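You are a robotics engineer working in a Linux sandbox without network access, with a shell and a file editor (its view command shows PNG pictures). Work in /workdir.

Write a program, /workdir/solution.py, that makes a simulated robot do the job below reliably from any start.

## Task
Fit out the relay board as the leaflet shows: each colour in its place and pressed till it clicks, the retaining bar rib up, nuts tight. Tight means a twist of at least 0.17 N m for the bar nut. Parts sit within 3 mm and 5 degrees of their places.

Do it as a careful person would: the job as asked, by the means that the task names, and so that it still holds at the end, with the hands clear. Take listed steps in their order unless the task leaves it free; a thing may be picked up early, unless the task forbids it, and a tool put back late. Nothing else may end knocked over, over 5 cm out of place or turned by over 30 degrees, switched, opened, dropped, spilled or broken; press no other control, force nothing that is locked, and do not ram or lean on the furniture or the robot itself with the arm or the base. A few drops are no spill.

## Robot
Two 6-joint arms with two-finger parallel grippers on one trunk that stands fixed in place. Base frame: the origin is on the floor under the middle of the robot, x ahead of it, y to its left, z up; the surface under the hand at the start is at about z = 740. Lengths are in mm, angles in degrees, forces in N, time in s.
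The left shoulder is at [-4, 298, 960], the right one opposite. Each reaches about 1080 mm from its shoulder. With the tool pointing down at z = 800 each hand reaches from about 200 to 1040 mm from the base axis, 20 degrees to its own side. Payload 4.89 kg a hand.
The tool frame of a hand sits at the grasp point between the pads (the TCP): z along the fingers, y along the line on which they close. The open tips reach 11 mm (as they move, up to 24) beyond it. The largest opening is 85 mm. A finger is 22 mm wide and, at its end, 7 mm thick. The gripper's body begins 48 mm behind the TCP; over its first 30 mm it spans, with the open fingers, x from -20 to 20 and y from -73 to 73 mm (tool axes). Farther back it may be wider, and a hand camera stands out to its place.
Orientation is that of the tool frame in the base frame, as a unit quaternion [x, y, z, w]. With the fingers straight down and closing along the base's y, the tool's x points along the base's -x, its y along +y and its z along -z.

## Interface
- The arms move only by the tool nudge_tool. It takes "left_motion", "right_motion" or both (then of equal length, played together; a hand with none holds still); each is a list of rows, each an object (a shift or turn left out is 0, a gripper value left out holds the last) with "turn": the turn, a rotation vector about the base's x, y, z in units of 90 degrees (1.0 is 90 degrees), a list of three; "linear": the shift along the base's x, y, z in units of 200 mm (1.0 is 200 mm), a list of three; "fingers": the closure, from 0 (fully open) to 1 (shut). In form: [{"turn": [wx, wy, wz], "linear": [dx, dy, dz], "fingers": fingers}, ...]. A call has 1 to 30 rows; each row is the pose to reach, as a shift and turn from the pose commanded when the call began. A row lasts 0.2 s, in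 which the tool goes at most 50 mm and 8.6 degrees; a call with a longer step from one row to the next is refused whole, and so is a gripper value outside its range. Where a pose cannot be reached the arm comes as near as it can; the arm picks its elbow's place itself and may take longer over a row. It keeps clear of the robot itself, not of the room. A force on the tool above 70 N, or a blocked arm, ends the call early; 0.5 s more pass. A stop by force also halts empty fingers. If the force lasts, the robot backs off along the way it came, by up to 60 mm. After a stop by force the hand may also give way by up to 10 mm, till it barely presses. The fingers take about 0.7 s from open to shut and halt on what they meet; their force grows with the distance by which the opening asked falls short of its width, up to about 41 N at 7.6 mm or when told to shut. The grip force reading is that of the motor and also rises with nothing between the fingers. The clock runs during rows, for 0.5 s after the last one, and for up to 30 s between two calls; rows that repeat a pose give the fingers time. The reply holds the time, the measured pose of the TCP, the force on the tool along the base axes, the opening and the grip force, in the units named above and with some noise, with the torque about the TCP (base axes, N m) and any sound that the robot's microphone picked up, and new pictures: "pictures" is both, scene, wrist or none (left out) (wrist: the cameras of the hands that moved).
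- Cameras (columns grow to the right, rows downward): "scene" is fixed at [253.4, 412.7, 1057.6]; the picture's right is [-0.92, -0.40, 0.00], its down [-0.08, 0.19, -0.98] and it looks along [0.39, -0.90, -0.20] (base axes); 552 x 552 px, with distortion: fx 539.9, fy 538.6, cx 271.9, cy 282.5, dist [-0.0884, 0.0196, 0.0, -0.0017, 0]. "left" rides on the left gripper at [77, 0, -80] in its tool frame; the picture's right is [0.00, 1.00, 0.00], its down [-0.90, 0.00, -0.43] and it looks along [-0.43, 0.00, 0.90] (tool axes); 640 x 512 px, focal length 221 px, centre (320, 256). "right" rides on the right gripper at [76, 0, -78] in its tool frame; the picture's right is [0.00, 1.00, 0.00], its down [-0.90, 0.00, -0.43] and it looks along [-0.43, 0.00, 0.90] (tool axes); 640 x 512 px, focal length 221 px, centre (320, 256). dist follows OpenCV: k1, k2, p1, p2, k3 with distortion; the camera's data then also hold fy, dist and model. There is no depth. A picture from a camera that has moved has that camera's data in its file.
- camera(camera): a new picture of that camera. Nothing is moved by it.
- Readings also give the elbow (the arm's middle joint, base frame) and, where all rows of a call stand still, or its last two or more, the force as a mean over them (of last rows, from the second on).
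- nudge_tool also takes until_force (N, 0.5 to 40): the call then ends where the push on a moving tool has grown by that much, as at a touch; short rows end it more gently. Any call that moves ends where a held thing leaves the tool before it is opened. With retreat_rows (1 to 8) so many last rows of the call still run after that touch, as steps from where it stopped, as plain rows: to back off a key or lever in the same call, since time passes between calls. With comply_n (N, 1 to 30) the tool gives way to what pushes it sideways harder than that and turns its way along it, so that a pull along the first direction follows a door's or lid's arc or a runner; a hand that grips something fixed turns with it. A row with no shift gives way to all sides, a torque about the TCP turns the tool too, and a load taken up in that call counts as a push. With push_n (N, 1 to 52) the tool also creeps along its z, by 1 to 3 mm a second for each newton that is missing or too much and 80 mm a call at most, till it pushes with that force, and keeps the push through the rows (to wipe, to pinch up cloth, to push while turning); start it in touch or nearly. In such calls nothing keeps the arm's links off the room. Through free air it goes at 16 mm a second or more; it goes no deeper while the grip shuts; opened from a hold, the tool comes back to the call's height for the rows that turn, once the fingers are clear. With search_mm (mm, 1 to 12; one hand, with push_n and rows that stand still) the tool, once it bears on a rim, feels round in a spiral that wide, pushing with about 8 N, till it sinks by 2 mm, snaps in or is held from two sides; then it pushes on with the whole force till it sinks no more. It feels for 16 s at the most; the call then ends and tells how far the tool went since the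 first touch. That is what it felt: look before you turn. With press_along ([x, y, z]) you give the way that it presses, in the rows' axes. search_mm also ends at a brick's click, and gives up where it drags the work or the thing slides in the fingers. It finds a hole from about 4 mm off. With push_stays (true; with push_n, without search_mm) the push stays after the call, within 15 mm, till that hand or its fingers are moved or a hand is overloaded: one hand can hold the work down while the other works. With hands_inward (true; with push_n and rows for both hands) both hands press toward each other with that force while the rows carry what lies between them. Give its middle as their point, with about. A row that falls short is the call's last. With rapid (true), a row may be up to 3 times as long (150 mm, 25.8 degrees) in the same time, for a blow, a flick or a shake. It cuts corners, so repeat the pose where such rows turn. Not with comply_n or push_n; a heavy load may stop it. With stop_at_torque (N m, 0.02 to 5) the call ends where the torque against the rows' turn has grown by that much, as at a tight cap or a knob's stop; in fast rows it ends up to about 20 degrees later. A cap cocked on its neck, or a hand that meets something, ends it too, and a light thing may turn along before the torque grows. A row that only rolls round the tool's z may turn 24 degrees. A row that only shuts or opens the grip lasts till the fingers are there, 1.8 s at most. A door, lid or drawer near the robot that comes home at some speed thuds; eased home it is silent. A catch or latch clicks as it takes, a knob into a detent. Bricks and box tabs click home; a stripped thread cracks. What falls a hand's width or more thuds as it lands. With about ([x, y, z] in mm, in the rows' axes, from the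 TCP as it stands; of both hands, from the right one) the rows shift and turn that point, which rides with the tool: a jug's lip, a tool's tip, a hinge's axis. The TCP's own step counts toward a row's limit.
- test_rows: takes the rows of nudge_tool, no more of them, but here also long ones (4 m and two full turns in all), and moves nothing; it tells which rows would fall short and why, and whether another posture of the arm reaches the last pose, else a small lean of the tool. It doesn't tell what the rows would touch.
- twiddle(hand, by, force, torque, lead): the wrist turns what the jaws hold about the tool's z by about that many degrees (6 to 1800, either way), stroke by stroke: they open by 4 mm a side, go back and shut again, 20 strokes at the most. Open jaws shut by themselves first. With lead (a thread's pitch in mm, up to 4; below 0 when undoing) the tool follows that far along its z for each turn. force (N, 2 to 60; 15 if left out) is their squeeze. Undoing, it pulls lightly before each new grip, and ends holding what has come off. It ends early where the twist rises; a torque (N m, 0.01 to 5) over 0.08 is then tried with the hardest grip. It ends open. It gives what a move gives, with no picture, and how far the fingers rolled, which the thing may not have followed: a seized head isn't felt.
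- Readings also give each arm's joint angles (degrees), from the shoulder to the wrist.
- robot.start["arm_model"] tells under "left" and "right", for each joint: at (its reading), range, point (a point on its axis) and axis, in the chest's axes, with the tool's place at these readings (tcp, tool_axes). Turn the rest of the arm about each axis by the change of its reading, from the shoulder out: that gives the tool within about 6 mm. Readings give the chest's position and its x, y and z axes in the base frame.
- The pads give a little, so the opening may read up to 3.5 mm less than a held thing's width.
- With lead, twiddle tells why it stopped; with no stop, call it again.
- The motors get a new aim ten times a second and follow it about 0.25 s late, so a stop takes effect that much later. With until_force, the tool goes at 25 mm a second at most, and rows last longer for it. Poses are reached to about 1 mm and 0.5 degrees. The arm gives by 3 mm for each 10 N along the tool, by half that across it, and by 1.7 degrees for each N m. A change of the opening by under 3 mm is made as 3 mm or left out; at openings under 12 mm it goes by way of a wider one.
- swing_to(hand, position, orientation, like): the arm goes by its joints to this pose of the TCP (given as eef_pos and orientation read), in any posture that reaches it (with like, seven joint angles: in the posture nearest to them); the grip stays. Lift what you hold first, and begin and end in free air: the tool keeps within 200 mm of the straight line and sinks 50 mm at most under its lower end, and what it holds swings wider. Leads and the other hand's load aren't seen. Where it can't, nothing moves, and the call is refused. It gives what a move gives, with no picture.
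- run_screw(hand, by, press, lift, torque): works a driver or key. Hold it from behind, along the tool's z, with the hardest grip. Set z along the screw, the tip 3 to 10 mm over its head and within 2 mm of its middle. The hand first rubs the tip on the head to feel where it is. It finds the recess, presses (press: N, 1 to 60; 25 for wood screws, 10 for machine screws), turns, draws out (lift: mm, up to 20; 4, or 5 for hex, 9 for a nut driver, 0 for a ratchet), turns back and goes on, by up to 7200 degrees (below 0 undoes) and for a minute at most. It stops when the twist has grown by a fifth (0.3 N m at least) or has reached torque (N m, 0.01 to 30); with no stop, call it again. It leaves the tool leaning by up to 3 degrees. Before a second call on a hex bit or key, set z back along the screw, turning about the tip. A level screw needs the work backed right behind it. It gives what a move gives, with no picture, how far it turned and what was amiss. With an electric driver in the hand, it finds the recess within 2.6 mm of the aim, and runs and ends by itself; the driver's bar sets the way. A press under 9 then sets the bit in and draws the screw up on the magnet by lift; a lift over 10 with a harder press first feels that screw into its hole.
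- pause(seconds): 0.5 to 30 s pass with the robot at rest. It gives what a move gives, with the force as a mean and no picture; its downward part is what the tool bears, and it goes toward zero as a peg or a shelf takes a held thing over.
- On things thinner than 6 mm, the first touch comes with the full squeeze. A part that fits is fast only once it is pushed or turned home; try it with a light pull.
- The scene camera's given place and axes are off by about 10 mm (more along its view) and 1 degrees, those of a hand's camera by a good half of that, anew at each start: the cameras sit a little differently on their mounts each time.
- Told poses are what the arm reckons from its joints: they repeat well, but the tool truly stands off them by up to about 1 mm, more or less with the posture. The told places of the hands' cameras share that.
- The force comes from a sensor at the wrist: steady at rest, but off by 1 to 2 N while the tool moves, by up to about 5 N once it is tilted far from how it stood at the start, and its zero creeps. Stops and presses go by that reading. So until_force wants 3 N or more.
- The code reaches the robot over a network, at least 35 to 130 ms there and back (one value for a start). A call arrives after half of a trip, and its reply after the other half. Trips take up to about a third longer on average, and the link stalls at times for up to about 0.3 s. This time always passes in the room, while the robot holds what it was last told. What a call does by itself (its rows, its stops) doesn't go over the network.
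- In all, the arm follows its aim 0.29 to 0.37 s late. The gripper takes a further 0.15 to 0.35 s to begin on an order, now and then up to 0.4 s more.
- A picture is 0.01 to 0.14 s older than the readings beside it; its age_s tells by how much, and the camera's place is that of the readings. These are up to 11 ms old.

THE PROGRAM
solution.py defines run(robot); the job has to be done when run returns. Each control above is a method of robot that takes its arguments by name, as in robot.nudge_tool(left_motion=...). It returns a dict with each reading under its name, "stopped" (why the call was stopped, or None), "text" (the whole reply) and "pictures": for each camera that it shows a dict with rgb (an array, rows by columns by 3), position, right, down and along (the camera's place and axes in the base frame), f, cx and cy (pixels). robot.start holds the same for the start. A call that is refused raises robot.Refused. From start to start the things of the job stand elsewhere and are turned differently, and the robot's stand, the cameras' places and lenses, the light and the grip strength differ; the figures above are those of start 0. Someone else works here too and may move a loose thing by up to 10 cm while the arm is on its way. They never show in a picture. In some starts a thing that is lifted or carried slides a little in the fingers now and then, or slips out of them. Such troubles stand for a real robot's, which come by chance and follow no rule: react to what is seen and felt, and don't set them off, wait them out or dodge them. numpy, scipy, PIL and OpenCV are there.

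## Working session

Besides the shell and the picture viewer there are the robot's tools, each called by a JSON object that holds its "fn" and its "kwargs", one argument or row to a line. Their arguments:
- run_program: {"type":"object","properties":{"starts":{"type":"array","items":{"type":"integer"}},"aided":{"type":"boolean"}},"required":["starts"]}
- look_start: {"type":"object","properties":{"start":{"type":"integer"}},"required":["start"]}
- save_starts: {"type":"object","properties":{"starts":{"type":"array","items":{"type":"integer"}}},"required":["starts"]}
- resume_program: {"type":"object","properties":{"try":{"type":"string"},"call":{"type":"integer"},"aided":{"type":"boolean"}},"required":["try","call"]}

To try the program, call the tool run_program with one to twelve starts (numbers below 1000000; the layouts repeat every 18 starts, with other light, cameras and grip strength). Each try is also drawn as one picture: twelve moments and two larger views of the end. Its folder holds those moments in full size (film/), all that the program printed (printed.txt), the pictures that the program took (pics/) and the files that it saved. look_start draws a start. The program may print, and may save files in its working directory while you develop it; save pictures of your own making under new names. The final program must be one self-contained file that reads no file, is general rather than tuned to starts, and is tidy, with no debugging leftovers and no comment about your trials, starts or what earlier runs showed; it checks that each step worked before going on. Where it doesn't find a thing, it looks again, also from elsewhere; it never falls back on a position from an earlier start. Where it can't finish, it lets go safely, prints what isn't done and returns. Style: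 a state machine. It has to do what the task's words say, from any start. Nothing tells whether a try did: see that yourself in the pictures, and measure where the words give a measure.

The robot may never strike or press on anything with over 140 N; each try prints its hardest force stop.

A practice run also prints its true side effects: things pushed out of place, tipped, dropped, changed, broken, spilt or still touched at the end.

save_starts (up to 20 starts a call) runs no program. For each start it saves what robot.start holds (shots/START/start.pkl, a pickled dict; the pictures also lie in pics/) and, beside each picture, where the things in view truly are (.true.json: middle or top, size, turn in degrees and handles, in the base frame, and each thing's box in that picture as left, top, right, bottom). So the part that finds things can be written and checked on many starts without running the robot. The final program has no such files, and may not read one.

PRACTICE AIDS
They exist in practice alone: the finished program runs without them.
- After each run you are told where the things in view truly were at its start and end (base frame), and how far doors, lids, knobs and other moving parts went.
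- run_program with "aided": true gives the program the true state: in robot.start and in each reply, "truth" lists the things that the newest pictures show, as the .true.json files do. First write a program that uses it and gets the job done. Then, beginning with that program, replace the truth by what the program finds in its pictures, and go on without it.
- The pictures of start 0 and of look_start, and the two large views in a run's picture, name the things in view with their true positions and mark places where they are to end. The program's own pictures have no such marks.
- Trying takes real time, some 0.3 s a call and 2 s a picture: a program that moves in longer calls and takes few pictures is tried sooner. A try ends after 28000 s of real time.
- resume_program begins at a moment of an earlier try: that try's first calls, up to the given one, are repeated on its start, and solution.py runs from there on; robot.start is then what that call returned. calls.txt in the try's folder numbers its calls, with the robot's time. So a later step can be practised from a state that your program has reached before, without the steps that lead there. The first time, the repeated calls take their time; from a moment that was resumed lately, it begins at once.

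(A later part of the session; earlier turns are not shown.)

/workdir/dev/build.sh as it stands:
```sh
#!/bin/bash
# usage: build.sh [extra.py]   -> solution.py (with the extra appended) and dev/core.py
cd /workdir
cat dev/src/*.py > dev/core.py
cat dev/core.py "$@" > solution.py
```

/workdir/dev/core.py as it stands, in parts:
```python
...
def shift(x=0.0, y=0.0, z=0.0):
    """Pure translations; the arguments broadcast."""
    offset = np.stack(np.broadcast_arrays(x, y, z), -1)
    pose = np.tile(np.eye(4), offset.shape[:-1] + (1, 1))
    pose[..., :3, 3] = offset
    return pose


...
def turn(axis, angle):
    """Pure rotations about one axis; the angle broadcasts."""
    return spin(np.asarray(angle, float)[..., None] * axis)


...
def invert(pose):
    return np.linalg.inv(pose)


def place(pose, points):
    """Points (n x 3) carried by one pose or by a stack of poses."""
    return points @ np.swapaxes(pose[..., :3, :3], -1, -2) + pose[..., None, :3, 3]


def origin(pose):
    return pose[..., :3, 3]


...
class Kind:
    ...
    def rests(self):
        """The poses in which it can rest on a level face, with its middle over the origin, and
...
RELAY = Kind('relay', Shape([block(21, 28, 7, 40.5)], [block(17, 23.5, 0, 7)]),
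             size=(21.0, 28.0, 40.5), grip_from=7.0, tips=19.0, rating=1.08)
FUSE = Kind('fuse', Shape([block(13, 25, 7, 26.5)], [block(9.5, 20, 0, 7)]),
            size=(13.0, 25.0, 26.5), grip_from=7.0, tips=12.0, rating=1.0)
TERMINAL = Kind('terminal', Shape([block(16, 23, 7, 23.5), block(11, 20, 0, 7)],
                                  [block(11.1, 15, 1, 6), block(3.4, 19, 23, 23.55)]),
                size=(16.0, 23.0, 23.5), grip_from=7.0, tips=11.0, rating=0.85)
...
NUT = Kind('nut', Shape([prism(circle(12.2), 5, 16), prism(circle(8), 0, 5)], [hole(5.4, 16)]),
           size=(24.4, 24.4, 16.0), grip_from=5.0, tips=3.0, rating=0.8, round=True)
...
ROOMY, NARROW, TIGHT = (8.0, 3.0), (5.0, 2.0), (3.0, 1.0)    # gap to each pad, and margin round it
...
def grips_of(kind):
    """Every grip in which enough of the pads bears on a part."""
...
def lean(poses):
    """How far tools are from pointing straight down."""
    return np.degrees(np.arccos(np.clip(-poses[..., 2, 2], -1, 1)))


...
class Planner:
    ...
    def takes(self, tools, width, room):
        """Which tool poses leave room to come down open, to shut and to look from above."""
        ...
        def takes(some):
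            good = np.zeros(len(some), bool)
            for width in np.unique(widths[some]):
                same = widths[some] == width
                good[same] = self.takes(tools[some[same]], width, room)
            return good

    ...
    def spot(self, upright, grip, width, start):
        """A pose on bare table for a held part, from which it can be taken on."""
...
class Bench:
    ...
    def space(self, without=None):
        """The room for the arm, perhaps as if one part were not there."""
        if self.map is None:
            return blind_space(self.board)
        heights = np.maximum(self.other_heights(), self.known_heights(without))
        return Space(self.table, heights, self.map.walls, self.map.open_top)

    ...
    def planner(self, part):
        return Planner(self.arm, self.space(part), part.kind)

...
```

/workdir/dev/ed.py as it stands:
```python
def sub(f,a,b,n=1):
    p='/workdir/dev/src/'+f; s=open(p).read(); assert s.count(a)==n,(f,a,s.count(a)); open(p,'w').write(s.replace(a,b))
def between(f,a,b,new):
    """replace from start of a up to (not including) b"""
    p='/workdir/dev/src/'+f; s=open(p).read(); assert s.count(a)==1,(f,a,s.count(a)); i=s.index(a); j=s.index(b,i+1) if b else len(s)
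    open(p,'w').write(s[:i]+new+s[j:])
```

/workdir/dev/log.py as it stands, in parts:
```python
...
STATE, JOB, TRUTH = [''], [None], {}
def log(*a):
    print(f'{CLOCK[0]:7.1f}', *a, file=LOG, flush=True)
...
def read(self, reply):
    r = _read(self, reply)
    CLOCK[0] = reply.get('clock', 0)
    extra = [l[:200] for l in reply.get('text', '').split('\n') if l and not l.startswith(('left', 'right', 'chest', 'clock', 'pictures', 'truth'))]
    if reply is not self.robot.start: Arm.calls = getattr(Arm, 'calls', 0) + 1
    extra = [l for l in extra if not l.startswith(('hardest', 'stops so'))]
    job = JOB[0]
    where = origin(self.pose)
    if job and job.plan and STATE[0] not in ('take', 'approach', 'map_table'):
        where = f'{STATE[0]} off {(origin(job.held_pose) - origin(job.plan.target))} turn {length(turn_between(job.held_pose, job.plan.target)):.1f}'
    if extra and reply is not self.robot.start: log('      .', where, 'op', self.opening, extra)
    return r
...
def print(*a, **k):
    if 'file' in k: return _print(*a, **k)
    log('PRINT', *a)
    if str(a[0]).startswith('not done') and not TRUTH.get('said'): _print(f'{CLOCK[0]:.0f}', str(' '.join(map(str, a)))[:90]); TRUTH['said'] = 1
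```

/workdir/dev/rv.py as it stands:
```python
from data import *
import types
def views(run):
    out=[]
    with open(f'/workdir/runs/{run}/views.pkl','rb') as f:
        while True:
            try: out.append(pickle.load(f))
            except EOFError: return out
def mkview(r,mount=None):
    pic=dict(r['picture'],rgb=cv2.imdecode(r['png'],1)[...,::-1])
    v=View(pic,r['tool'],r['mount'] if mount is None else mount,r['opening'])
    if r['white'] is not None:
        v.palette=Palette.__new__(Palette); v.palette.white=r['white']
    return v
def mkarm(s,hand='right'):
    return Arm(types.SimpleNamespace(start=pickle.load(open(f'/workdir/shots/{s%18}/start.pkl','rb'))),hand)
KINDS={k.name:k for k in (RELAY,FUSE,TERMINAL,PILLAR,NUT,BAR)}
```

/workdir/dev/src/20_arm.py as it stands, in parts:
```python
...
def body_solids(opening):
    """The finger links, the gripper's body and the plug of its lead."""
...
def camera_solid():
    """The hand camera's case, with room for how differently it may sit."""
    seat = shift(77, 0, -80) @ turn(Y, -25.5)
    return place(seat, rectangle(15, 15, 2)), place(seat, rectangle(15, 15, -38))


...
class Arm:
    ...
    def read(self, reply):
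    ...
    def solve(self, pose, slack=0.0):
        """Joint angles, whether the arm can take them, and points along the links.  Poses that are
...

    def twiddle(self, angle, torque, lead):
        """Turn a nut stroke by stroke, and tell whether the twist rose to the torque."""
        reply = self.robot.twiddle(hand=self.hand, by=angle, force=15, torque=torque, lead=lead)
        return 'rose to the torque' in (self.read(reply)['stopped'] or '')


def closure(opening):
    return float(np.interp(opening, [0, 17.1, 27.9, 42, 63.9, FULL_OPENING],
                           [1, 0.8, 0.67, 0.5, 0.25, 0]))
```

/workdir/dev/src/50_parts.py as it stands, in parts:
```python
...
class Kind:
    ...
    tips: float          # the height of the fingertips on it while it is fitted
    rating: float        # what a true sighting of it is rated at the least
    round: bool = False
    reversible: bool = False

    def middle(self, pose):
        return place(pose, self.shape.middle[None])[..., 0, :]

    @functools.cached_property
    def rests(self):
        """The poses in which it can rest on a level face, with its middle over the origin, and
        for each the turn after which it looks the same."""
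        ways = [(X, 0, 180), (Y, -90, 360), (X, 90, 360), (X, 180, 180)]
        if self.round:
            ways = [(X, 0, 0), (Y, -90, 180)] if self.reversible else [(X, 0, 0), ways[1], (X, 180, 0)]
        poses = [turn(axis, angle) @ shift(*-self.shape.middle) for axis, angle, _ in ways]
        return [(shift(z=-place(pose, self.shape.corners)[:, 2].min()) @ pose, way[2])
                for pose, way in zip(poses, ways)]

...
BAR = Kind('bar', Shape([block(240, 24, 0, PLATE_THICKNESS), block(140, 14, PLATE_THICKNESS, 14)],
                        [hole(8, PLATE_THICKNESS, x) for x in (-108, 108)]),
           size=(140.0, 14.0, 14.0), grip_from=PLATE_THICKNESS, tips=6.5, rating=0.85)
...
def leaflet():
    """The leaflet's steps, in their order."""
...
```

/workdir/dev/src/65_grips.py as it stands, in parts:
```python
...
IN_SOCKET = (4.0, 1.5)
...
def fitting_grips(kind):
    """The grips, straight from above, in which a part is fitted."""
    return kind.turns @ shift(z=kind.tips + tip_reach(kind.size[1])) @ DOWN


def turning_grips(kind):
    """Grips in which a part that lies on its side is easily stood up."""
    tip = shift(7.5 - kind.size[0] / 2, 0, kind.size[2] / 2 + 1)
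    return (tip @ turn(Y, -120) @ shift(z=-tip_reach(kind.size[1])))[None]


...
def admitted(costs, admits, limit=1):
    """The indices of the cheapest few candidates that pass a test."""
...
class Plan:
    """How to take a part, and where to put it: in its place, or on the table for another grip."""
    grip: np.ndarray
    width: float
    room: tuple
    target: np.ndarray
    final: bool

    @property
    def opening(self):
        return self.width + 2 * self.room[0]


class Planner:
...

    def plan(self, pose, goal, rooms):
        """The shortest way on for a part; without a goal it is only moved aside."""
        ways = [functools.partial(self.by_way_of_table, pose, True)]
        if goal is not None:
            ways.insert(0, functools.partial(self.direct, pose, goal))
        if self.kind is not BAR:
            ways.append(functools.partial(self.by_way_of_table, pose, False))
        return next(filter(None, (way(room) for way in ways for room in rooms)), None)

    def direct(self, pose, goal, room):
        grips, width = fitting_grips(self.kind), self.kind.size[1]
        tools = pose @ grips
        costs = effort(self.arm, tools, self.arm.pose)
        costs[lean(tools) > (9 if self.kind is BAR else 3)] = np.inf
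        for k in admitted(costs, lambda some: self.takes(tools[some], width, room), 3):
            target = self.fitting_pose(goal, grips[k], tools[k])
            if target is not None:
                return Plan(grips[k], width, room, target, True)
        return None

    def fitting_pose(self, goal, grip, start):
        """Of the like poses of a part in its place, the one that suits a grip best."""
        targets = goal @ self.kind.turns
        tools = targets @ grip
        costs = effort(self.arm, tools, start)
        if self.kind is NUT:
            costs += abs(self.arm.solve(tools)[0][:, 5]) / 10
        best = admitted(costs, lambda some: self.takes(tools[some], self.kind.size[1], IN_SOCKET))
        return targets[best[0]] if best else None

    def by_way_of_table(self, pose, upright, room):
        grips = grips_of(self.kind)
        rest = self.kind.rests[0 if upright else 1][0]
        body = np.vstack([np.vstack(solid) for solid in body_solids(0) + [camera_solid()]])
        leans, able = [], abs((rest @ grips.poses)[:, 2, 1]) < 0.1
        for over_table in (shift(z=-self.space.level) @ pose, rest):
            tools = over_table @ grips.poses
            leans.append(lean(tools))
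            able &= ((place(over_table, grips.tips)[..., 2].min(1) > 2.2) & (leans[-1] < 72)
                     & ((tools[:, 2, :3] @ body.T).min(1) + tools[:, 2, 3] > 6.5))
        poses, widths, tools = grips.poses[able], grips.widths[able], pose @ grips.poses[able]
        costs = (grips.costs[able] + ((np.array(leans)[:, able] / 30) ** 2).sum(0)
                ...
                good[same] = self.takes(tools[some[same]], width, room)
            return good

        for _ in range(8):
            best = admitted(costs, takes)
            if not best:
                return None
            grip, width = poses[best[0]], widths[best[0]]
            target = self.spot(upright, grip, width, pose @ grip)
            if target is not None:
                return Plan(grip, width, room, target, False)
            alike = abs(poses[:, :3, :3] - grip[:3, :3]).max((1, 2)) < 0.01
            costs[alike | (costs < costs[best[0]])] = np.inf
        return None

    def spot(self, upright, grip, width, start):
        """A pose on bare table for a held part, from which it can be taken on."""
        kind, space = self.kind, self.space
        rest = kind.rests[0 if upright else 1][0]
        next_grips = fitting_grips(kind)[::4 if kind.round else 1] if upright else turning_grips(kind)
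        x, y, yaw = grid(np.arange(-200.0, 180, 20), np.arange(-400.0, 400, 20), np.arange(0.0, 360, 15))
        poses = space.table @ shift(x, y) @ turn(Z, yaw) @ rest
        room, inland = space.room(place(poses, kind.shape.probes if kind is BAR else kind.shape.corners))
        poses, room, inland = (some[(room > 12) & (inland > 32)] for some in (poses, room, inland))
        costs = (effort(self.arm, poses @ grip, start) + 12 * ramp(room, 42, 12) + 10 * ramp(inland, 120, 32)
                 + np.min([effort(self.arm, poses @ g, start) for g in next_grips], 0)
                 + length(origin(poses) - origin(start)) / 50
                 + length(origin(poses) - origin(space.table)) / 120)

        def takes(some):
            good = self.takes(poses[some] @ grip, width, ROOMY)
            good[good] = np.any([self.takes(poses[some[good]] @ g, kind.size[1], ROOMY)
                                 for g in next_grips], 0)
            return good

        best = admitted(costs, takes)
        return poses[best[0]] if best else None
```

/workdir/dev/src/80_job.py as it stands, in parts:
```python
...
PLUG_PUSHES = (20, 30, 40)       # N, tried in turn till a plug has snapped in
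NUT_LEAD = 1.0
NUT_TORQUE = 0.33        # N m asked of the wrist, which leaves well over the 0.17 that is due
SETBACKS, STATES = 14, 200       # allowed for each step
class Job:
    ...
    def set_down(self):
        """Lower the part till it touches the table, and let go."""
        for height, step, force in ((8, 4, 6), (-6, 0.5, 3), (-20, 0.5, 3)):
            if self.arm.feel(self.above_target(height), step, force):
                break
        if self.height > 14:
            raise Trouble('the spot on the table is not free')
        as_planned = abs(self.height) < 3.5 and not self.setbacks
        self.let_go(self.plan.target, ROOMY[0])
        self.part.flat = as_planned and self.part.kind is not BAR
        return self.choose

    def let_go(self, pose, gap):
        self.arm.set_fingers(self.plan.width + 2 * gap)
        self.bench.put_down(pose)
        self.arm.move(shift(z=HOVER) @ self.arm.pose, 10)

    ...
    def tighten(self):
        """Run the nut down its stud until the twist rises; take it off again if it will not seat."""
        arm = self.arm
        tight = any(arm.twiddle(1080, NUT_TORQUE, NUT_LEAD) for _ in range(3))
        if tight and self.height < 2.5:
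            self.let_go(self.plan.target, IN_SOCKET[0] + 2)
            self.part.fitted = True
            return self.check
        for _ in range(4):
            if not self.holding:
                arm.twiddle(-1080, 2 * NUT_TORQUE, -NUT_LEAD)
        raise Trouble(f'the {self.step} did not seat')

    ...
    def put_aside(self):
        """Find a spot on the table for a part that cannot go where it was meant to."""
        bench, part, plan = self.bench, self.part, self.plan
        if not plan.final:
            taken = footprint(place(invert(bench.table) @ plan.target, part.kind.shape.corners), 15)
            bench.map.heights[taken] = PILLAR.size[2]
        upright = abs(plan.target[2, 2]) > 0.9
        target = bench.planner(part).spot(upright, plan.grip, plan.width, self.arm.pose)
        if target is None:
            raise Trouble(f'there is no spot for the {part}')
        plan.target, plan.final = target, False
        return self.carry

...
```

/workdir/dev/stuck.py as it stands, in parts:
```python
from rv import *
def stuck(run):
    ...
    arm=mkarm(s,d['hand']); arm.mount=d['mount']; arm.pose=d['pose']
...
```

```bash
cd /workdir; cat > /tmp/a.py <<'E'
from stuck import *
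arm,b,part=stuck('025_start211')
P=b.planner(part); kind=part.kind; pose=part.pose
grips=grips_of(kind); rest=kind.rests[1][0]
body = np.vstack([np.vstack(solid) for solid in body_solids(0) + [camera_solid()]])
able = abs((rest @ grips.poses)[:, 2, 1]) < 0.1; leans=[]
for over in (shift(z=-P.space.level)@pose,rest):
    tools=over@grips.poses; leans.append(lean(tools))
    able &= ((place(over, grips.tips)[..., 2].min(1) > 2.2) & (leans[-1] < 72) & ((tools[:, 2, :3] @ body.T).min(1) + tools[:, 2, 3] > 6.5))
for k in np.flatnonzero(able):
    t=pose@grips.poses[k]; j,g,l=arm.solve(t)
    print(leans[0][k].round(),grips.widths[k],j.round(),g,l[:,2].min().round(),[bool(P.takes(t[None],grips.widths[k],r)[0]) for r in (ROOMY,NARROW,TIGHT)], P.spot(False,grips.poses[k],grips.widths[k],t) is not None)
E
dev/py /tmp/a.py
```

```text
35.0 23.0 [ 19.  79.  13.  57.  94. 175.] False 910.0 [False, False, False] True
30.0 23.0 [ 18.  70.  31.  71.  93. 174.] False 919.0 [False, False, False] True
25.0 23.0 [ 18.  65.  41.  81.  93. 174.] False 925.0 [False, False, False] True
55.0 23.0 [19. 88.  0. 33. 95. -3.] False 865.0 [False, False, False] True
60.0 23.0 [19. 89.  0. 29. 95. -3.] False 850.0 [False, False, False] True
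60.0 23.0 [19. 89.  0. 29. 95. -3.] False 850.0 [False, False, False] True
65.0 23.0 [19. 90.  0. 25. 95. -2.] False 837.0 [False, False, False] True
```

```bash
cd /workdir; cat > /tmp/a.py <<'E'
from stuck import *
body = np.vstack([np.vstack(solid) for solid in body_solids(0) + [camera_solid()]])
for kind in (RELAY,FUSE,TERMINAL,NUT):
  grips=grips_of(kind); src=kind.rests[-1][0]
  for short,drop in ((0,0),(0,3),(0,6),(10,0),(10,3),(15,3),(20,0),(20,3)):
        rest=turn(Y,-90-short)@shift(*-kind.shape.middle); rest=shift(z=drop-place(rest,kind.shape.corners)[:,2].min())@rest
        leans, able = [], abs((rest @ grips.poses)[:, 2, 1]) < 0.1
        for over in (src,rest):
            tools=over@grips.poses; leans.append(lean(tools))
            able &= ((place(over, grips.tips)[..., 2].min(1) > 2.2) & (leans[-1] < 72) & ((tools[:, 2, :3] @ body.T).min(1) + tools[:, 2, 3] > 6.5))
        L=np.array(leans)[:,able]; up=((src@grips.poses)[able,2,0]>0)
        print(kind.name,short,drop,round(rest[2,2],2),able.sum(),'camera up',sorted(set(L[0,up].round().astype(int).tolist())),'down',sorted(set(L[0,~up].round().astype(int).tolist())),grips.costs[able].min().round(1))
E
dev/py /tmp/a.py
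```

```text
relay 0 0 0.0 574 camera up [40, 45, 50, 55, 60, 65, 70] down [25, 30, 35, 40, 45, 50, 55] 0.0
relay 0 3 0.0 794 camera up [40, 45, 50, 55, 60, 65, 70] down [20, 25, 30, 35, 40, 45, 50, 55] 0.0
relay 0 6 0.0 1019 camera up [35, 40, 45, 50, 55, 60, 65, 70] down [20, 25, 30, 35, 40, 45, 50, 55] 0.0
relay 10 0 -0.17 1215 camera up [30, 35, 40, 45, 50, 55, 60, 65, 70] down [10, 15, 20, 25, 30, 35, 40, 45, 50, 55] 0.0
relay 10 3 -0.17 1503 camera up [25, 30, 35, 40, 45, 50, 55, 60, 65, 70] down [10, 15, 20, 25, 30, 35, 40, 45, 50, 55] 0.0
relay 15 3 -0.26 1900 camera up [20, 25, 30, 35, 40, 45, 50, 55, 60, 65, 70] down [5, 10, 15, 20, 25, 30, 35, 40, 45, 50, 55] 0.0
relay 20 0 -0.34 2005 camera up [15, 20, 25, 30, 35, 40, 45, 50, 55, 60, 65, 70] down [0, 5, 10, 15, 20, 25, 30, 35, 40, 45, 50, 55] 0.0
relay 20 3 -0.34 2327 camera up [15, 20, 25, 30, 35, 40, 45, 50, 55, 60, 65, 70] down [0, 5, 10, 15, 20, 25, 30, 35, 40, 45, 50, 55] 0.0
fuse 0 0 0.0 2 camera up [] down [30, 40] 13.7
fuse 0 3 0.0 34 camera up [40, 45, 50, 55, 60, 65] down [25, 30, 35, 40, 45] 7.4
fuse 0 6 0.0 95 camera up [40, 45, 50, 55, 60, 65] down [25, 30, 35, 40, 45, 50] 4.8
fuse 10 0 -0.17 65 camera up [30, 35, 40, 45, 50, 55, 60, 65] down [15, 20, 25, 30, 35, 40, 45] 5.9
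fuse 10 3 -0.17 164 camera up [30, 35, 40, 45, 50, 55, 60, 65] down [15, 20, 25, 30, 35, 40, 45, 50] 4.6
fuse 15 3 -0.26 273 camera up [25, 30, 35, 40, 45, 50, 55, 60, 65] down [10, 15, 20, 25, 30, 35, 40, 45, 50] 3.0
fuse 20 0 -0.34 244 camera up [20, 25, 30, 35, 40, 45, 50, 55, 60, 65] down [5, 10, 15, 20, 25, 30, 35, 40, 45, 50] 4.5
fuse 20 3 -0.34 406 camera up [20, 25, 30, 35, 40, 45, 50, 55, 60, 65] down [5, 10, 15, 20, 25, 30, 35, 40, 45, 50] 2.3
terminal 0 0 0.0 7 camera up [55, 60, 65] down [25, 30, 35] 11.5
terminal 0 3 0.0 33 camera up [45, 50, 55, 60, 65] down [25, 30, 35, 40, 45] 7.8
terminal 0 6 0.0 82 camera up [40, 45, 50, 55, 60, 65] down [25, 30, 35, 40, 45, 50] 4.8
terminal 10 0 -0.17 60 camera up [35, 40, 45, 50, 55, 60, 65] down [15, 20, 25, 30, 35, 40, 45, 50] 7.8
terminal 10 3 -0.17 137 camera up [30, 35, 40, 45, 50, 55, 60, 65] down [15, 20, 25, 30, 35, 40, 45, 50] 4.8
terminal 15 3 -0.26 221 camera up [25, 30, 35, 40, 45, 50, 55, 60, 65] down [10, 15, 20, 25, 30, 35, 40, 45, 50] 3.2
terminal 20 0 -0.34 203 camera up [20, 25, 30, 35, 40, 45, 50, 55, 60, 65] down [5, 10, 15, 20, 25, 30, 35, 40, 45, 50] 4.6
terminal 20 3 -0.34 316 camera up [20, 25, 30, 35, 40, 45, 50, 55, 60, 65] down [5, 10, 15, 20, 25, 30, 35, 40, 45, 50] 2.3
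nut 0 0 0.0 3 camera up [60, 65] down [] 12.0
nut 0 3 0.0 19 camera up [45, 50, 55, 60, 65] down [25, 30, 40, 45] 5.8
nut 0 6 0.0 44 camera up [40, 45, 50, 55, 60, 65] down [25, 30, 35, 40, 45] 5.8
nut 10 0 -0.17 32 camera up [40, 45, 50, 55, 60, 65] down [15, 20, 25, 30, 40, 45] 5.8
nut 10 3 -0.17 70 camera up [30, 35, 40, 45, 50, 55, 60, 65] down [10, 15, 20, 25, 30, 35, 40, 45] 5.8
nut 15 3 -0.26 109 camera up [25, 30, 35, 40, 45, 50, 55, 60, 65] down [5, 10, 15, 20, 25, 30, 35, 40, 45] 4.1
nut 20 0 -0.34 103 camera up [20, 25, 30, 35, 40, 45, 50, 55, 60, 65] down [5, 10, 15, 20, 25, 30, 35, 40, 45] 3.4
nut 20 3 -0.34 159 camera up [20, 25, 30, 35, 40, 45, 50, 55, 60, 65] down [0, 5, 10, 15, 20, 25, 30, 35, 40, 45] 2.7
```

```bash
cd /workdir; cat > /tmp/e.py <<'E'
import sys; sys.path.insert(0,'/workdir/dev')
from ed import *
f='50_parts.py'
between(f,"        poses = [turn(axis, angle) @ shift(*-self.shape.middle)","    @functools.cached_property\n    def turns",'''        return [(self.standing(turn(axis, angle)), period) for axis, angle, period in ways]

    def standing(self, attitude):
        """Its pose in an attitude, with its middle over the origin and its lowest corner level with that."""
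        pose = attitude @ shift(*-self.shape.middle)
        return shift(z=-place(pose, self.shape.corners)[:, 2].min()) @ pose

''')
f='65_grips.py'
sub(f,"""    target: np.ndarray
    final: bool
""","""    rest: np.ndarray         # how the part is to stand on the table, if it goes there
    target: np.ndarray
    final: bool
""")
between(f,"    def plan(self, pose, goal, rooms):","    def direct(",'''    def plan(self, pose, goal, rooms):
        """The shortest way on for a part; without a goal it is only moved aside."""
        rests = [rest for rest, _ in self.kind.rests[:1 if self.kind is BAR else None]]
        if pose[2, 2] < -0.5 and len(rests) > 2:
            rests[1] = shift(z=3) @ self.kind.standing(turn(Y, -100))    # let go so, it settles on its side
        ways = [functools.partial(self.by_way_of_table, pose, rest) for rest in rests]
        if goal is not None:
            ways.insert(0, functools.partial(self.direct, pose, goal))
        return next(filter(None, (way(room) for way in ways for room in rooms)), None)

''')
sub(f,"Plan(grips[k], width, room, target, True)","Plan(grips[k], width, room, self.kind.rests[0][0], target, True)")
between(f,"        best = admitted(costs, lambda some: self.takes(tools[some], self.kind.size[1], IN_SOCKET))","        grips = grips_of(self.kind)",'''        for room in ((IN_SOCKET[0], 8.0), (IN_SOCKET[0], 5.0), IN_SOCKET):
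            for k in admitted(costs, lambda some: self.takes(tools[some], self.kind.size[1], room)):
                return targets[k]
        return None

    def by_way_of_table(self, pose, rest, room):
''')
sub(f,"""        rest = self.kind.rests[0 if upright else 1][0]
        body""","        body")
sub(f,"self.spot(upright, grip, width, pose @ grip)","self.spot(rest, grip, width, pose @ grip)")
sub(f,"Plan(grip, width, room, target, False)","Plan(grip, width, room, rest, target, False)")
sub(f,"def spot(self, upright, grip","def spot(self, rest, grip")
sub(f,"""        rest = kind.rests[0 if upright else 1][0]
        next_grips = fitting_grips(kind)[::4 if kind.round else 1] if upright else turning_grips(kind)
""","""        next_grips = (fitting_grips(kind)[::4 if kind.round else 1] if rest[2, 2] > 0.9
                      else turning_grips(kind) if rest[2, 0] > 0.9 else [grip])
""")
f='80_job.py'
sub(f,"""        upright = abs(plan.target[2, 2]) > 0.9
        target = bench.planner(part).spot(upright,""","""        target = bench.planner(part).spot(plan.rest,""")
sub(f,"""        as_planned = abs(self.height) < 3.5 and not self.setbacks
        self.let_go(self.plan.target, ROOMY[0])
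        self.part.flat = as_planned and self.part.kind is not BAR
""","""        square = abs(self.plan.rest[2, :3]).max() > 0.999
        as_planned = abs(self.height) < 3.5 and not self.setbacks
        self.let_go(self.plan.target, ROOMY[0])
        self.part.flat = square and as_planned and self.part.kind is not BAR
""")
sub(f,"NUT_LEAD = 1.0\n","NUT_LEAD, NUT_THREAD = 1.0, 6.0  # how far a nut goes in one turn, and in all\n")
between(f,"        tight = any(arm.twiddle(","            self.let_go(self.plan.target, IN_SOCKET[0] + 2)",'''        tight, run_down = False, 0.0
        while not tight and run_down < 1.7 * NUT_THREAD:
            tight, angle = arm.twiddle(1080, NUT_TORQUE, NUT_LEAD)
            run_down += max(angle, 90) / 360 * NUT_LEAD
        if tight and (run_down > NUT_THREAD - 1 or self.height < 1.5):
''')
f='20_arm.py'
between(f,"    def twiddle(","def closure",'''    def twiddle(self, angle, torque, lead):
        """Turn a nut stroke by stroke.  Tell whether the twist rose to the torque, and how far it went."""
        reply = self.read(self.robot.twiddle(hand=self.hand, by=angle, force=15, torque=torque, lead=lead))
        return 'rose to the torque' in (reply['stopped'] or ''), reply.get('fingers rolled', 0.0)


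''')
E
python3 /tmp/e.py && dev/build.sh dev/log.py; cat > /tmp/a.py <<'E'
from stuck import *
arm,b,part=stuck('025_start211')
t0=time.time(); p=b.planner(part).plan(part.pose,b.board@leaflet()[9].place,(ROOMY,NARROW))
print(time.time()-t0,p.room,p.width,lean(part.pose@p.grip),lean(p.target@p.grip),p.rest[2],origin(invert(b.table)@p.target))
for k in KINDS.values(): print(k.name,[r[2,:3].round(1).tolist() for r,_ in k.rests])
E
dev/py /tmp/a.py; dev/lg.sh 025_start204 1560 1800 | head -30; grep -a -m1 -A12 "fingers rolled" runs/025_start204/log.txt | head -2 | cut -c1-300; grep -rl "fingers rolled" runs/01[34]*/printed.txt | head -2
```

```text
1.2425241470336914 (8.0, 3.0) 23.0 29.999999999999993 50.00000000000001 [ 0.98  0.   -0.17 14.96] [ 48.2  231.8   14.96]
relay [[0.0, 0.0, 1.0], [1.0, 0.0, 0.0], [0.0, 1.0, 0.0], [0.0, 0.0, -1.0]]
fuse [[0.0, 0.0, 1.0], [1.0, 0.0, 0.0], [0.0, 1.0, 0.0], [0.0, 0.0, -1.0]]
terminal [[0.0, 0.0, 1.0], [1.0, 0.0, 0.0], [0.0, 1.0, 0.0], [0.0, 0.0, -1.0]]
pillar [[0.0, 0.0, 1.0], [1.0, 0.0, 0.0]]
nut [[0.0, 0.0, 1.0], [1.0, 0.0, 0.0], [0.0, 0.0, -1.0]]
bar [[0.0, 0.0, 1.0], [1.0, 0.0, 0.0], [0.0, 1.0, 0.0], [0.0, 0.0, -1.0]]
 1562.8  slip_on off [-1.9 0.6 -0.3] turn 0.4 op 15.6 ['went: [-2.4, 1.0, -62.3]', 'SANK
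 1566.4 slip_on [721.1 -203 850.1] op 24.4 #493
 1567.8 refine check pillar v100 0.81 shift [-2.1 0.6 0] turn [0 0 0] err [-0.3 -0.7 0.1]
 1567.8 check TILT white pillar 0 [754.0, 799.0] #494
 1567.8 tick_off [721.2 -203 850.2] op 24.4 #494
 1567.8 choose white pillar at [47 -227 23] up 1.0 w16 gap8 lean 0>0 FINAL #494
 1572.2 refine approach pillar v101 1.20 shift [-0.7 0.2 0] turn [0 0 0] err [-0.5 -0.7 0.2]
 1589.1  slip_on off [-0.8 0.8 61.5] turn 0.4 op 15.6 ["TOUCH
 1597.2  slip_on off [-0.9 1.4 0.2] turn 0.8 op 15.6 ['went: [-0.8, 1.2, -50.3]', 'SANK
 1600.8 slip_on [720.4 -418.1 849.4] op 24.4 #505
 1602.2 refine check pillar v102 0.90 shift [-1.1 1.2 0] turn [0 0 0] err [-0.7 -0.1 0.1]
 1602.2 check TILT white pillar 0 [754.0, 799.0] #506
 1602.2 tick_off [720.4 -418.1 849.3] op 24.4 #506
 1616.3 fit_bar metal bar v103 0.43 at [-148.6 -50.1 16.4] z-row [-0.05, -0.89, -0.45] err [50.7 -10.2 9]
 1616.3 study RAISED Trouble('the metal bar is not where it seemed to be') call 509
 1636.4 find_bar metal bar v106 1.17 at [-199.7 -39.8 8.3] z-row [-0.0, -0.1, 0.99] err [-0.3 0.2 0.9]
 1655.1 fit_bar metal bar v109 1.14 at [-199.6 -39.7 7.9] z-row [0.0, -0.08, 1.0] err [-0.2 0.3 0.5]
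 1655.1 study flat False #516
 1655.1 choose metal bar at [-200 -40 8] up 1.0 w14 gap8 lean 4>0 FINAL #516
 1661.9 refine approach bar v112 1.14 shift [-0.1 -0 0] turn [0.2 -0 0] err [-0.2 0.2 0.5]
 1681.6  slip_on off [0.1 -0 15] turn 0.3 op 14.4 ["TOUCH
 1686.8  slip_on off [-0.3 1.6 0.8] turn 0.5 op 14.0 ['went: [-0.4, 1.4, -5.6]', 'SANK
 1690.2 slip_on [722.4 -309.1 877.5] op 22.4 #527
 1691.5 refine check bar v113 1.14 shift [-0.9 1.4 0] turn [0 0 0] err [-0.3 -1 -0.4]
 1691.5 check TILT metal bar 0 [799.0, 813.0] #528
 1691.5 tick_off [722.4 -309.1 877.4] op 22.4 #528
 1691.5 choose black nut at [140 125 8] up 1.0 w24 gap8 lean 0>0 FINAL #528
 1694.9 refine approach nut v114 1.18 shift [0.1 1.2 0] turn [0 0 0] err [-0.7 0.1 -0.3]
 1714.5  start_nut off [-0 -0 12.4] turn 0.3 op 24.8 ["TOUCH
 1718.7  start_nut off [-1.4 1 5.8] turn 0.3 op 24.8 ['went: [-1.4, 0.8, -6.1]', 'SANK
 1786.7       . tighten off [-1.1  0.9  2.4] turn 139.7 op 37.6 ['fingers rolled: 1040.0', 'strokes: 7']
 1852.8       . tighten off [-0.3  1.4 -0. ] turn 138.9 op 37.6 ['fingers rolled: 900.0', 'strokes: 6']grep: runs/01[34]*/printed.txt: No such file or directory
```

```bash
cd /workdir; python3 - <<'E'
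import sys; sys.path.insert(0,'/workdir/dev')
from ed import *
sub('65_grips.py',"((IN_SOCKET[0], 8.0), (IN_SOCKET[0], 5.0), IN_SOCKET)","((IN_SOCKET[0], 7.0), (IN_SOCKET[0], 4.0), IN_SOCKET)")
s=open('dev/log.py').read()
s=s.replace("    job = JOB[0]\n    where =","    if 'strokes' in reply: extra.append(repr(reply.get('fingers rolled')))\n    job = JOB[0]\n    where =")
open('dev/log.py','w').write(s)
E
dev/build.sh dev/log.py; dev/py dev/plan_test.py 6 | cut -c1-400
```

```text
6 |r L(0,0,w28) S(40,50,w28) F |r S(35,55,w28) F |r S(30,60,w28) F |r S(40,50,w28) F |f L(0,0,w25) S(25,65,w25) F |f S(25,65,w25) F |f S(25,65,w25) F |t L(0,0,w24) S(25,65,w23) F |t S(25,65,w23) F |t S(25,65,w23) F |t S(25,65,w23) F |p F |p F |b ST(48,10,w14) F |n F |n F 35
```

{"fn": "run_program", "kwargs": {
  "starts": [212,213,214,215,222,229,216,221],
  "aided": true
}}

```text
start 212: the program ran to its end; ended at 1195 s after 235 calls; force stops 0; side effects: none; picture: runs/026_start212/film.png
truly, at the start (base frame, mm): retaining bar middle [447.0, -317.0, 747.0], turned -91.0 degrees; pillar middle [425.0, -710.0, 762.0], turned 78.0 degrees; pillar middle [731.0, -488.0, 762.0], turned -73.0 degrees; orange relay middle [572.0, -102.0, 750.0], turned -10.0 degrees; blue relay middle [476.0, -25.0, 750.0], turned -160.0 degrees; blue relay middle [451.0, -100.0, 750.0], turned 122.0 degrees; orange relay middle [641.0, -195.0, 750.0], turned -64.0 degrees; red fuse plug middle [589.0, -17.0, 746.0], turned -89.0 degrees; yellow fuse plug middle [552.0, -207.0, 746.0], turned -62.0 degrees; brown fuse plug middle [703.0, -165.0, 746.0], turned 172.0 degrees; green terminal block middle [681.0, -644.0, 748.0], turned -137.0 degrees; green terminal block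 middle [478.0, -575.0, 748.0], turned 70.0 degrees; grey terminal block middle [488.0, -479.0, 748.0], turned 94.0 degrees; green terminal block middle [682.0, -698.0, 748.0], turned -58.0 degrees; bar nut middle [615.0, -533.0, 748.0], turned -63.0 degrees; bar nut middle [750.0, -417.0, 748.0], turned -103.0 degrees
truly, at the end (base frame, mm): retaining bar middle [447.0, -317.0, 747.0], turned -91.0 degrees; pillar middle [425.0, -710.0, 762.0], turned 78.0 degrees; pillar middle [731.0, -488.0, 762.0], turned -73.0 degrees; orange relay middle [572.0, -102.0, 750.0], turned -10.0 degrees; blue relay middle [476.0, -25.0, 750.0], turned -160.0 degrees; blue relay middle [451.0, -100.0, 750.0], turned 122.0 degrees; orange relay middle [641.0, -195.0, 750.0], turned -64.0 degrees; red fuse plug middle [589.0, -17.0, 746.0], turned -89.0 degrees; yellow fuse plug middle [552.0, -207.0, 746.0], turned -62.0 degrees; brown fuse plug middle [703.0, -165.0, 746.0], turned 172.0 degrees; green terminal block middle [681.0, -644.0, 748.0], turned -137.0 degrees; green terminal block middle [478.0, -575.0, 748.0], turned 70.0 degrees; grey terminal block middle [488.0, -479.0, 748.0], turned 94.0 degrees; green terminal block middle [682.0, -698.0, 748.0], turned -58.0 degrees; bar nut middle [615.0, -533.0, 748.0], turned -63.0 degrees; bar nut middle [750.0, -417.0, 748.0], turned -103.0 degrees
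1195 not done: orange relay in K1

start 213: the program ran to its end; ended at 1820 s after 488 calls; force stops 0; side effects: none; picture: runs/026_start213/film.png
truly, at the start (base frame, mm): retaining bar middle [604.0, -390.0, 761.0], turned 90.0 degrees; pillar middle [572.0, -700.0, 762.0], turned 45.0 degrees; pillar middle [658.0, -529.0, 762.0], turned 8.0 degrees; orange relay middle [680.0, -201.0, 750.0], turned 77.0 degrees; blue relay middle [594.0, -119.0, 750.0], turned -131.0 degrees; blue relay middle [711.0, -124.0, 750.0], turned -132.0 degrees; orange relay middle [522.0, -240.0, 750.0], turned -59.0 degrees; red fuse plug middle [463.0, -218.0, 746.0], turned 3.0 degrees; yellow fuse plug middle [533.0, -98.0, 746.0], turned 101.0 degrees; brown fuse plug middle [462.0, -123.0, 746.0], turned 129.0 degrees; green terminal block middle [743.0, -344.0, 748.0], turned 53.0 degrees; green terminal block middle [528.0, -580.0, 748.0], turned -175.0 degrees; grey terminal block middle [499.0, -495.0, 748.0], turned 75.0 degrees; green terminal block middle [436.0, -661.0, 748.0], turned -56.0 degrees; bar nut middle [499.0, -325.0, 748.0], turned -160.0 degrees; bar nut middle [731.0, -493.0, 748.0], turned -92.0 degrees
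truly, at the end (base frame, mm): retaining bar middle [672.0, -360.0, 806.0], turned 90.0 degrees; pillar middle [672.0, -467.0, 776.0], turned 75.0 degrees; pillar middle [672.0, -252.0, 776.0], turned 36.0 degrees; orange relay middle [672.0, -288.0, 774.0], turned -90.0 degrees; blue relay middle [672.0, -384.0, 774.0], turned 90.0 degrees; blue relay middle [672.0, -336.0, 774.0], turned 90.0 degrees; orange relay middle [672.0, -432.0, 774.0], turned -90.0 degrees; red fuse plug middle [625.0, -305.0, 767.0], turned -91.0 degrees; yellow fuse plug middle [625.0, -360.0, 767.0], turned 90.0 degrees; brown fuse plug middle [625.0, -415.0, 767.0], turned 90.0 degrees; green terminal block middle [582.0, -282.0, 766.0], turned -90.0 degrees; green terminal block middle [582.0, -334.0, 766.0], turned -90.0 degrees; grey terminal block middle [582.0, -386.0, 766.0], turned 90.0 degrees; green terminal block middle [582.0, -438.0, 766.0], turned -90.0 degrees; bar nut middle [672.0, -252.0, 812.0], turned -115.0 degrees; bar nut middle [672.0, -468.0, 812.0], turned -118.0 degrees

start 214: the program ran to its end; ended at 1869 s after 519 calls; force stops 0; side effects: none; picture: runs/026_start214/film.png
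truly, at the start (base frame, mm): retaining bar middle [565.0, -204.0, 761.0], turned 40.0 degrees; pillar middle [542.0, -434.0, 762.0], turned 94.0 degrees; pillar middle [719.0, -376.0, 762.0], turned 143.0 degrees; orange relay middle [769.0, -429.0, 750.0], turned 8.0 degrees; blue relay middle [591.0, -42.0, 750.0], turned -108.0 degrees; blue relay middle [728.0, -118.0, 750.0], turned 133.0 degrees; orange relay middle [755.0, -5.0, 750.0], turned 108.0 degrees; red fuse plug middle [530.0, -362.0, 746.0], turned -39.0 degrees; yellow fuse plug middle [684.0, -11.0, 746.0], turned 60.0 degrees; brown fuse plug middle [509.0, -75.0, 746.0], turned 144.0 degrees; green terminal block middle [534.0, -516.0, 748.0], turned -2.0 degrees; green terminal block middle [763.0, -375.0, 748.0], turned -52.0 degrees; grey terminal block middle [532.0, -631.0, 748.0], turned 27.0 degrees; green terminal block middle [589.0, -660.0, 748.0], turned 160.0 degrees; bar nut middle [469.0, -497.0, 748.0], turned 110.0 degrees; bar nut middle [634.0, -519.0, 748.0], turned 70.0 degrees
truly, at the end (base frame, mm): retaining bar middle [672.0, -310.0, 806.0], turned 90.0 degrees; pillar middle [672.0, -418.0, 776.0], turned 95.0 degrees; pillar middle [672.0, -202.0, 776.0], turned 158.0 degrees; orange relay middle [672.0, -382.0, 775.0], turned -90.0 degrees; blue relay middle [672.0, -286.0, 774.0], turned -90.0 degrees; blue relay middle [672.0, -334.0, 774.0], turned -90.0 degrees; orange relay middle [672.0, -238.0, 775.0], turned -90.0 degrees; red fuse plug middle [625.0, -255.0, 767.0], turned -90.0 degrees; yellow fuse plug middle [625.0, -310.0, 767.0], turned -90.0 degrees; brown fuse plug middle [625.0, -365.0, 767.0], turned -90.0 degrees; green terminal block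 middle [582.0, -232.0, 766.0], turned -89.0 degrees; green terminal block middle [582.0, -284.0, 766.0], turned -90.0 degrees; grey terminal block middle [582.0, -336.0, 766.0], turned -90.0 degrees; green terminal block middle [582.0, -388.0, 766.0], turned -90.0 degrees; bar nut middle [672.0, -418.0, 812.0], turned 61.0 degrees; bar nut middle [672.0, -202.0, 812.0], turned 138.0 degrees

start 215: the program ran to its end; ended at 1731 s after 476 calls; force stops 0; side effects: none; picture: runs/026_start215/film.png
truly, at the start (base frame, mm): retaining bar middle [512.0, -363.0, 749.0], turned 83.0 degrees; pillar middle [592.0, -204.0, 762.0], turned -54.0 degrees; pillar middle [621.0, -509.0, 762.0], turned 8.0 degrees; orange relay middle [811.0, -399.0, 750.0], turned -166.0 degrees; blue relay middle [714.0, -92.0, 750.0], turned -15.0 degrees; blue relay middle [736.0, -152.0, 750.0], turned 27.0 degrees; orange relay middle [607.0, -100.0, 750.0], turned 75.0 degrees; red fuse plug middle [666.0, -148.0, 746.0], turned 45.0 degrees; yellow fuse plug middle [569.0, -33.0, 746.0], turned 132.0 degrees; brown fuse plug middle [651.0, 40.0, 746.0], turned 32.0 degrees; green terminal block middle [583.0, -367.0, 748.0], turned 42.0 degrees; green terminal block middle [773.0, -496.0, 748.0], turned -113.0 degrees; grey terminal block middle [589.0, -267.0, 748.0], turned -179.0 degrees; green terminal block middle [759.0, -553.0, 748.0], turned 158.0 degrees; bar nut middle [600.0, -584.0, 748.0], turned 34.0 degrees; bar nut middle [782.0, -219.0, 748.0], turned -117.0 degrees
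truly, at the end (base frame, mm): retaining bar middle [722.0, -310.0, 806.0], turned 90.0 degrees; pillar middle [721.0, -203.0, 776.0], turned -54.0 degrees; pillar middle [722.0, -419.0, 776.0], turned 23.0 degrees; orange relay middle [722.0, -382.0, 774.0], turned 90.0 degrees; blue relay middle [722.0, -286.0, 774.0], turned -90.0 degrees; blue relay middle [722.0, -334.0, 774.0], turned 90.0 degrees; orange relay middle [722.0, -239.0, 775.0], turned -90.0 degrees; red fuse plug middle [675.0, -255.0, 767.0], turned -90.0 degrees; yellow fuse plug middle [675.0, -310.0, 767.0], turned 90.0 degrees; brown fuse plug middle [675.0, -365.0, 767.0], turned -90.0 degrees; green terminal block middle [632.0, -388.0, 766.0], turned -90.0 degrees; green terminal block middle [632.0, -232.0, 766.0], turned -90.0 degrees; grey terminal block middle [632.0, -336.0, 766.0], turned -90.0 degrees; green terminal block middle [632.0, -284.0, 766.0], turned -90.0 degrees; bar nut middle [722.0, -418.0, 812.0], turned 1.0 degrees; bar nut middle [722.0, -202.0, 812.0], turned -136.0 degrees

start 222: the program ran to its end; ended at 1649 s after 464 calls; force stops 0; side effects: none; picture: runs/026_start222/film.png
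truly, at the start (base frame, mm): retaining bar middle [513.0, -391.0, 753.0], turned -92.0 degrees; pillar middle [818.0, -235.0, 762.0], turned 48.0 degrees; pillar middle [727.0, -538.0, 762.0], turned 154.0 degrees; orange relay middle [504.0, -155.0, 750.0], turned -81.0 degrees; blue relay middle [786.0, -368.0, 750.0], turned -27.0 degrees; blue relay middle [551.0, -66.0, 750.0], turned 28.0 degrees; orange relay middle [745.0, -143.0, 750.0], turned -164.0 degrees; red fuse plug middle [659.0, -137.0, 746.0], turned 28.0 degrees; yellow fuse plug middle [742.0, -38.0, 746.0], turned 129.0 degrees; brown fuse plug middle [562.0, -136.0, 746.0], turned -54.0 degrees; green terminal block middle [790.0, -431.0, 748.0], turned -45.0 degrees; green terminal block middle [647.0, -612.0, 748.0], turned 170.0 degrees; grey terminal block middle [719.0, -579.0, 748.0], turned -84.0 degrees; green terminal block middle [580.0, -490.0, 748.0], turned 138.0 degrees; bar nut middle [821.0, -186.0, 748.0], turned -164.0 degrees; bar nut middle [583.0, -387.0, 748.0], turned -107.0 degrees
truly, at the end (base frame, mm): retaining bar middle [722.0, -310.0, 806.0], turned -90.0 degrees; pillar middle [722.0, -202.0, 776.0], turned 46.0 degrees; pillar middle [722.0, -418.0, 776.0], turned 168.0 degrees; orange relay middle [722.0, -382.0, 774.0], turned -90.0 degrees; blue relay middle [722.0, -286.0, 774.0], turned 90.0 degrees; blue relay middle [722.0, -334.0, 774.0], turned -90.0 degrees; orange relay middle [722.0, -238.0, 775.0], turned 90.0 degrees; red fuse plug middle [675.0, -255.0, 767.0], turned -90.0 degrees; yellow fuse plug middle [675.0, -310.0, 767.0], turned -90.0 degrees; brown fuse plug middle [675.0, -365.0, 767.0], turned -90.0 degrees; green terminal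 block middle [632.0, -232.0, 766.0], turned -91.0 degrees; green terminal block middle [632.0, -388.0, 766.0], turned -90.0 degrees; grey terminal block middle [632.0, -336.0, 766.0], turned -90.0 degrees; green terminal block middle [632.0, -284.0, 766.0], turned 90.0 degrees; bar nut middle [722.0, -202.0, 812.0], turned -113.0 degrees; bar nut middle [722.0, -418.0, 812.0], turned -153.0 degrees

start 229: the program ran to its end; ended at 2041 s after 551 calls; force stops 0; side effects: none; picture: runs/026_start229/film.png
truly, at the start (base frame, mm): retaining bar middle [585.0, -310.0, 761.0], turned -90.0 degrees; pillar middle [525.0, -371.0, 762.0], turned 88.0 degrees; pillar middle [701.0, -561.0, 762.0], turned -176.0 degrees; orange relay middle [771.0, -143.0, 750.0], turned 163.0 degrees; blue relay middle [611.0, -49.0, 750.0], turned 64.0 degrees; blue relay middle [611.0, -128.0, 750.0], turned 119.0 degrees; orange relay middle [525.0, -155.0, 750.0], turned -152.0 degrees; red fuse plug middle [570.0, -478.0, 746.0], turned 158.0 degrees; yellow fuse plug middle [790.0, -80.0, 746.0], turned 13.0 degrees; brown fuse plug middle [722.0, -19.0, 746.0], turned 65.0 degrees; green terminal block middle [645.0, -543.0, 748.0], turned 62.0 degrees; green terminal block middle [624.0, -481.0, 748.0], turned 23.0 degrees; grey terminal block middle [872.0, -237.0, 748.0], turned 11.0 degrees; green terminal block middle [637.0, -202.0, 748.0], turned 78.0 degrees; bar nut middle [589.0, -532.0, 748.0], turned -23.0 degrees; bar nut middle [635.0, -396.0, 748.0], turned -17.0 degrees
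truly, at the end (base frame, mm): retaining bar middle [771.0, -310.0, 806.0], turned -90.0 degrees; pillar middle [772.0, -203.0, 776.0], turned 103.0 degrees; pillar middle [772.0, -419.0, 776.0], turned -159.0 degrees; orange relay middle [772.0, -239.0, 775.0], turned 91.0 degrees; blue relay middle [772.0, -334.0, 774.0], turned 90.0 degrees; blue relay middle [772.0, -286.0, 774.0], turned -90.0 degrees; orange relay middle [772.0, -382.0, 774.0], turned 90.0 degrees; red fuse plug middle [725.0, -255.0, 767.0], turned -90.0 degrees; yellow fuse plug middle [725.0, -310.0, 767.0], turned -90.0 degrees; brown fuse plug middle [725.0, -365.0, 767.0], turned -90.0 degrees; green terminal block middle [682.0, -388.0, 766.0], turned -90.0 degrees; green terminal block middle [682.0, -284.0, 766.0], turned -90.0 degrees; grey terminal block middle [682.0, -336.0, 766.0], turned 90.0 degrees; green terminal block middle [682.0, -232.0, 766.0], turned -90.0 degrees; bar nut middle [772.0, -418.0, 812.0], turned -177.0 degrees; bar nut middle [772.0, -202.0, 812.0], turned -57.0 degrees

start 216: the program ran to its end; ended at 1678 s after 455 calls; force stops 0; side effects: none; picture: runs/026_start216/film.png
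truly, at the start (base frame, mm): retaining bar middle [535.0, -360.0, 761.0], turned -90.0 degrees; pillar middle [489.0, -441.0, 762.0], turned -31.0 degrees; pillar middle [787.0, -342.0, 762.0], turned -14.0 degrees; orange relay middle [567.0, -181.0, 750.0], turned 43.0 degrees; blue relay middle [612.0, -105.0, 750.0], turned -140.0 degrees; blue relay middle [829.0, -233.0, 750.0], turned 47.0 degrees; orange relay middle [485.0, -123.0, 750.0], turned -95.0 degrees; red fuse plug middle [481.0, -373.0, 746.0], turned -13.0 degrees; yellow fuse plug middle [819.0, -398.0, 746.0], turned -30.0 degrees; brown fuse plug middle [739.0, -171.0, 746.0], turned -100.0 degrees; green terminal block middle [609.0, -706.0, 748.0], turned -91.0 degrees; green terminal block middle [634.0, -552.0, 748.0], turned -139.0 degrees; grey terminal block middle [714.0, -520.0, 748.0], turned 95.0 degrees; green terminal block middle [665.0, -603.0, 748.0], turned 54.0 degrees; bar nut middle [787.0, -538.0, 748.0], turned -151.0 degrees; bar nut middle [828.0, -488.0, 748.0], turned -149.0 degrees
truly, at the end (base frame, mm): retaining bar middle [722.0, -360.0, 806.0], turned -90.0 degrees; pillar middle [722.0, -468.0, 776.0], turned -33.0 degrees; pillar middle [722.0, -252.0, 776.0], turned -12.0 degrees; orange relay middle [722.0, -289.0, 775.0], turned -90.0 degrees; blue relay middle [722.0, -384.0, 774.0], turned -90.0 degrees; blue relay middle [722.0, -336.0, 774.0], turned -90.0 degrees; orange relay middle [722.0, -432.0, 774.0], turned 90.0 degrees; red fuse plug middle [675.0, -305.0, 767.0], turned -90.0 degrees; yellow fuse plug middle [675.0, -360.0, 767.0], turned -90.0 degrees; brown fuse plug middle [675.0, -415.0, 767.0], turned -90.0 degrees; green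 terminal block middle [632.0, -438.0, 766.0], turned -90.0 degrees; green terminal block middle [632.0, -282.0, 766.0], turned -90.0 degrees; grey terminal block middle [632.0, -386.0, 766.0], turned -90.0 degrees; green terminal block middle [632.0, -334.0, 766.0], turned -90.0 degrees; bar nut middle [722.0, -252.0, 812.0], turned -76.0 degrees; bar nut middle [722.0, -468.0, 812.0], turned -106.0 degrees

start 221: the program ran to its end; ended at 1525 s after 458 calls; force stops 0; side effects: none; picture: runs/026_start221/film.png
truly, at the start (base frame, mm): retaining bar middle [700.0, -293.0, 756.0], turned 100.0 degrees; pillar middle [690.0, -501.0, 762.0], turned -36.0 degrees; pillar middle [882.0, -521.0, 762.0], turned -169.0 degrees; orange relay middle [733.0, -133.0, 750.0], turned 46.0 degrees; blue relay middle [629.0, -203.0, 750.0], turned 118.0 degrees; blue relay middle [1030.0, -28.0, 750.0], turned -104.0 degrees; orange relay middle [785.0, -32.0, 750.0], turned 40.0 degrees; red fuse plug middle [874.0, -97.0, 746.0], turned -107.0 degrees; yellow fuse plug middle [654.0, -78.0, 746.0], turned -90.0 degrees; brown fuse plug middle [830.0, -159.0, 746.0], turned -19.0 degrees; green terminal block middle [750.0, -597.0, 748.0], turned 91.0 degrees; green terminal block middle [778.0, -665.0, 748.0], turned 61.0 degrees; grey terminal block middle [929.0, -574.0, 748.0], turned -21.0 degrees; green terminal block middle [921.0, -380.0, 748.0], turned -2.0 degrees; bar nut middle [674.0, -445.0, 748.0], turned 70.0 degrees; bar nut middle [703.0, -589.0, 748.0], turned -80.0 degrees
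truly, at the end (base frame, mm): retaining bar middle [700.0, -293.0, 756.0], turned 100.0 degrees; pillar middle [690.0, -501.0, 762.0], turned -36.0 degrees; pillar middle [882.0, -521.0, 762.0], turned -169.0 degrees; orange relay middle [872.0, -238.0, 774.0], turned -90.0 degrees; blue relay middle [872.0, -286.0, 774.0], turned -90.0 degrees; blue relay middle [932.0, -11.0, 754.0], turned 120.0 degrees; orange relay middle [785.0, -32.0, 750.0], turned 40.0 degrees; red fuse plug middle [874.0, -97.0, 746.0], turned -107.0 degrees; yellow fuse plug middle [654.0, -78.0, 746.0], turned -90.0 degrees; brown fuse plug middle [830.0, -159.0, 746.0], turned -19.0 degrees; green terminal block middle [750.0, -597.0, 748.0], turned 91.0 degrees; green terminal block middle [778.0, -665.0, 748.0], turned 61.0 degrees; grey terminal block middle [929.0, -574.0, 748.0], turned -21.0 degrees; green terminal block middle [921.0, -380.0, 748.0], turned -2.0 degrees; bar nut middle [674.0, -445.0, 748.0], turned 70.0 degrees; bar nut middle [703.0, -589.0, 748.0], turned -80.0 degrees
1525 not done: blue relay in K3
```

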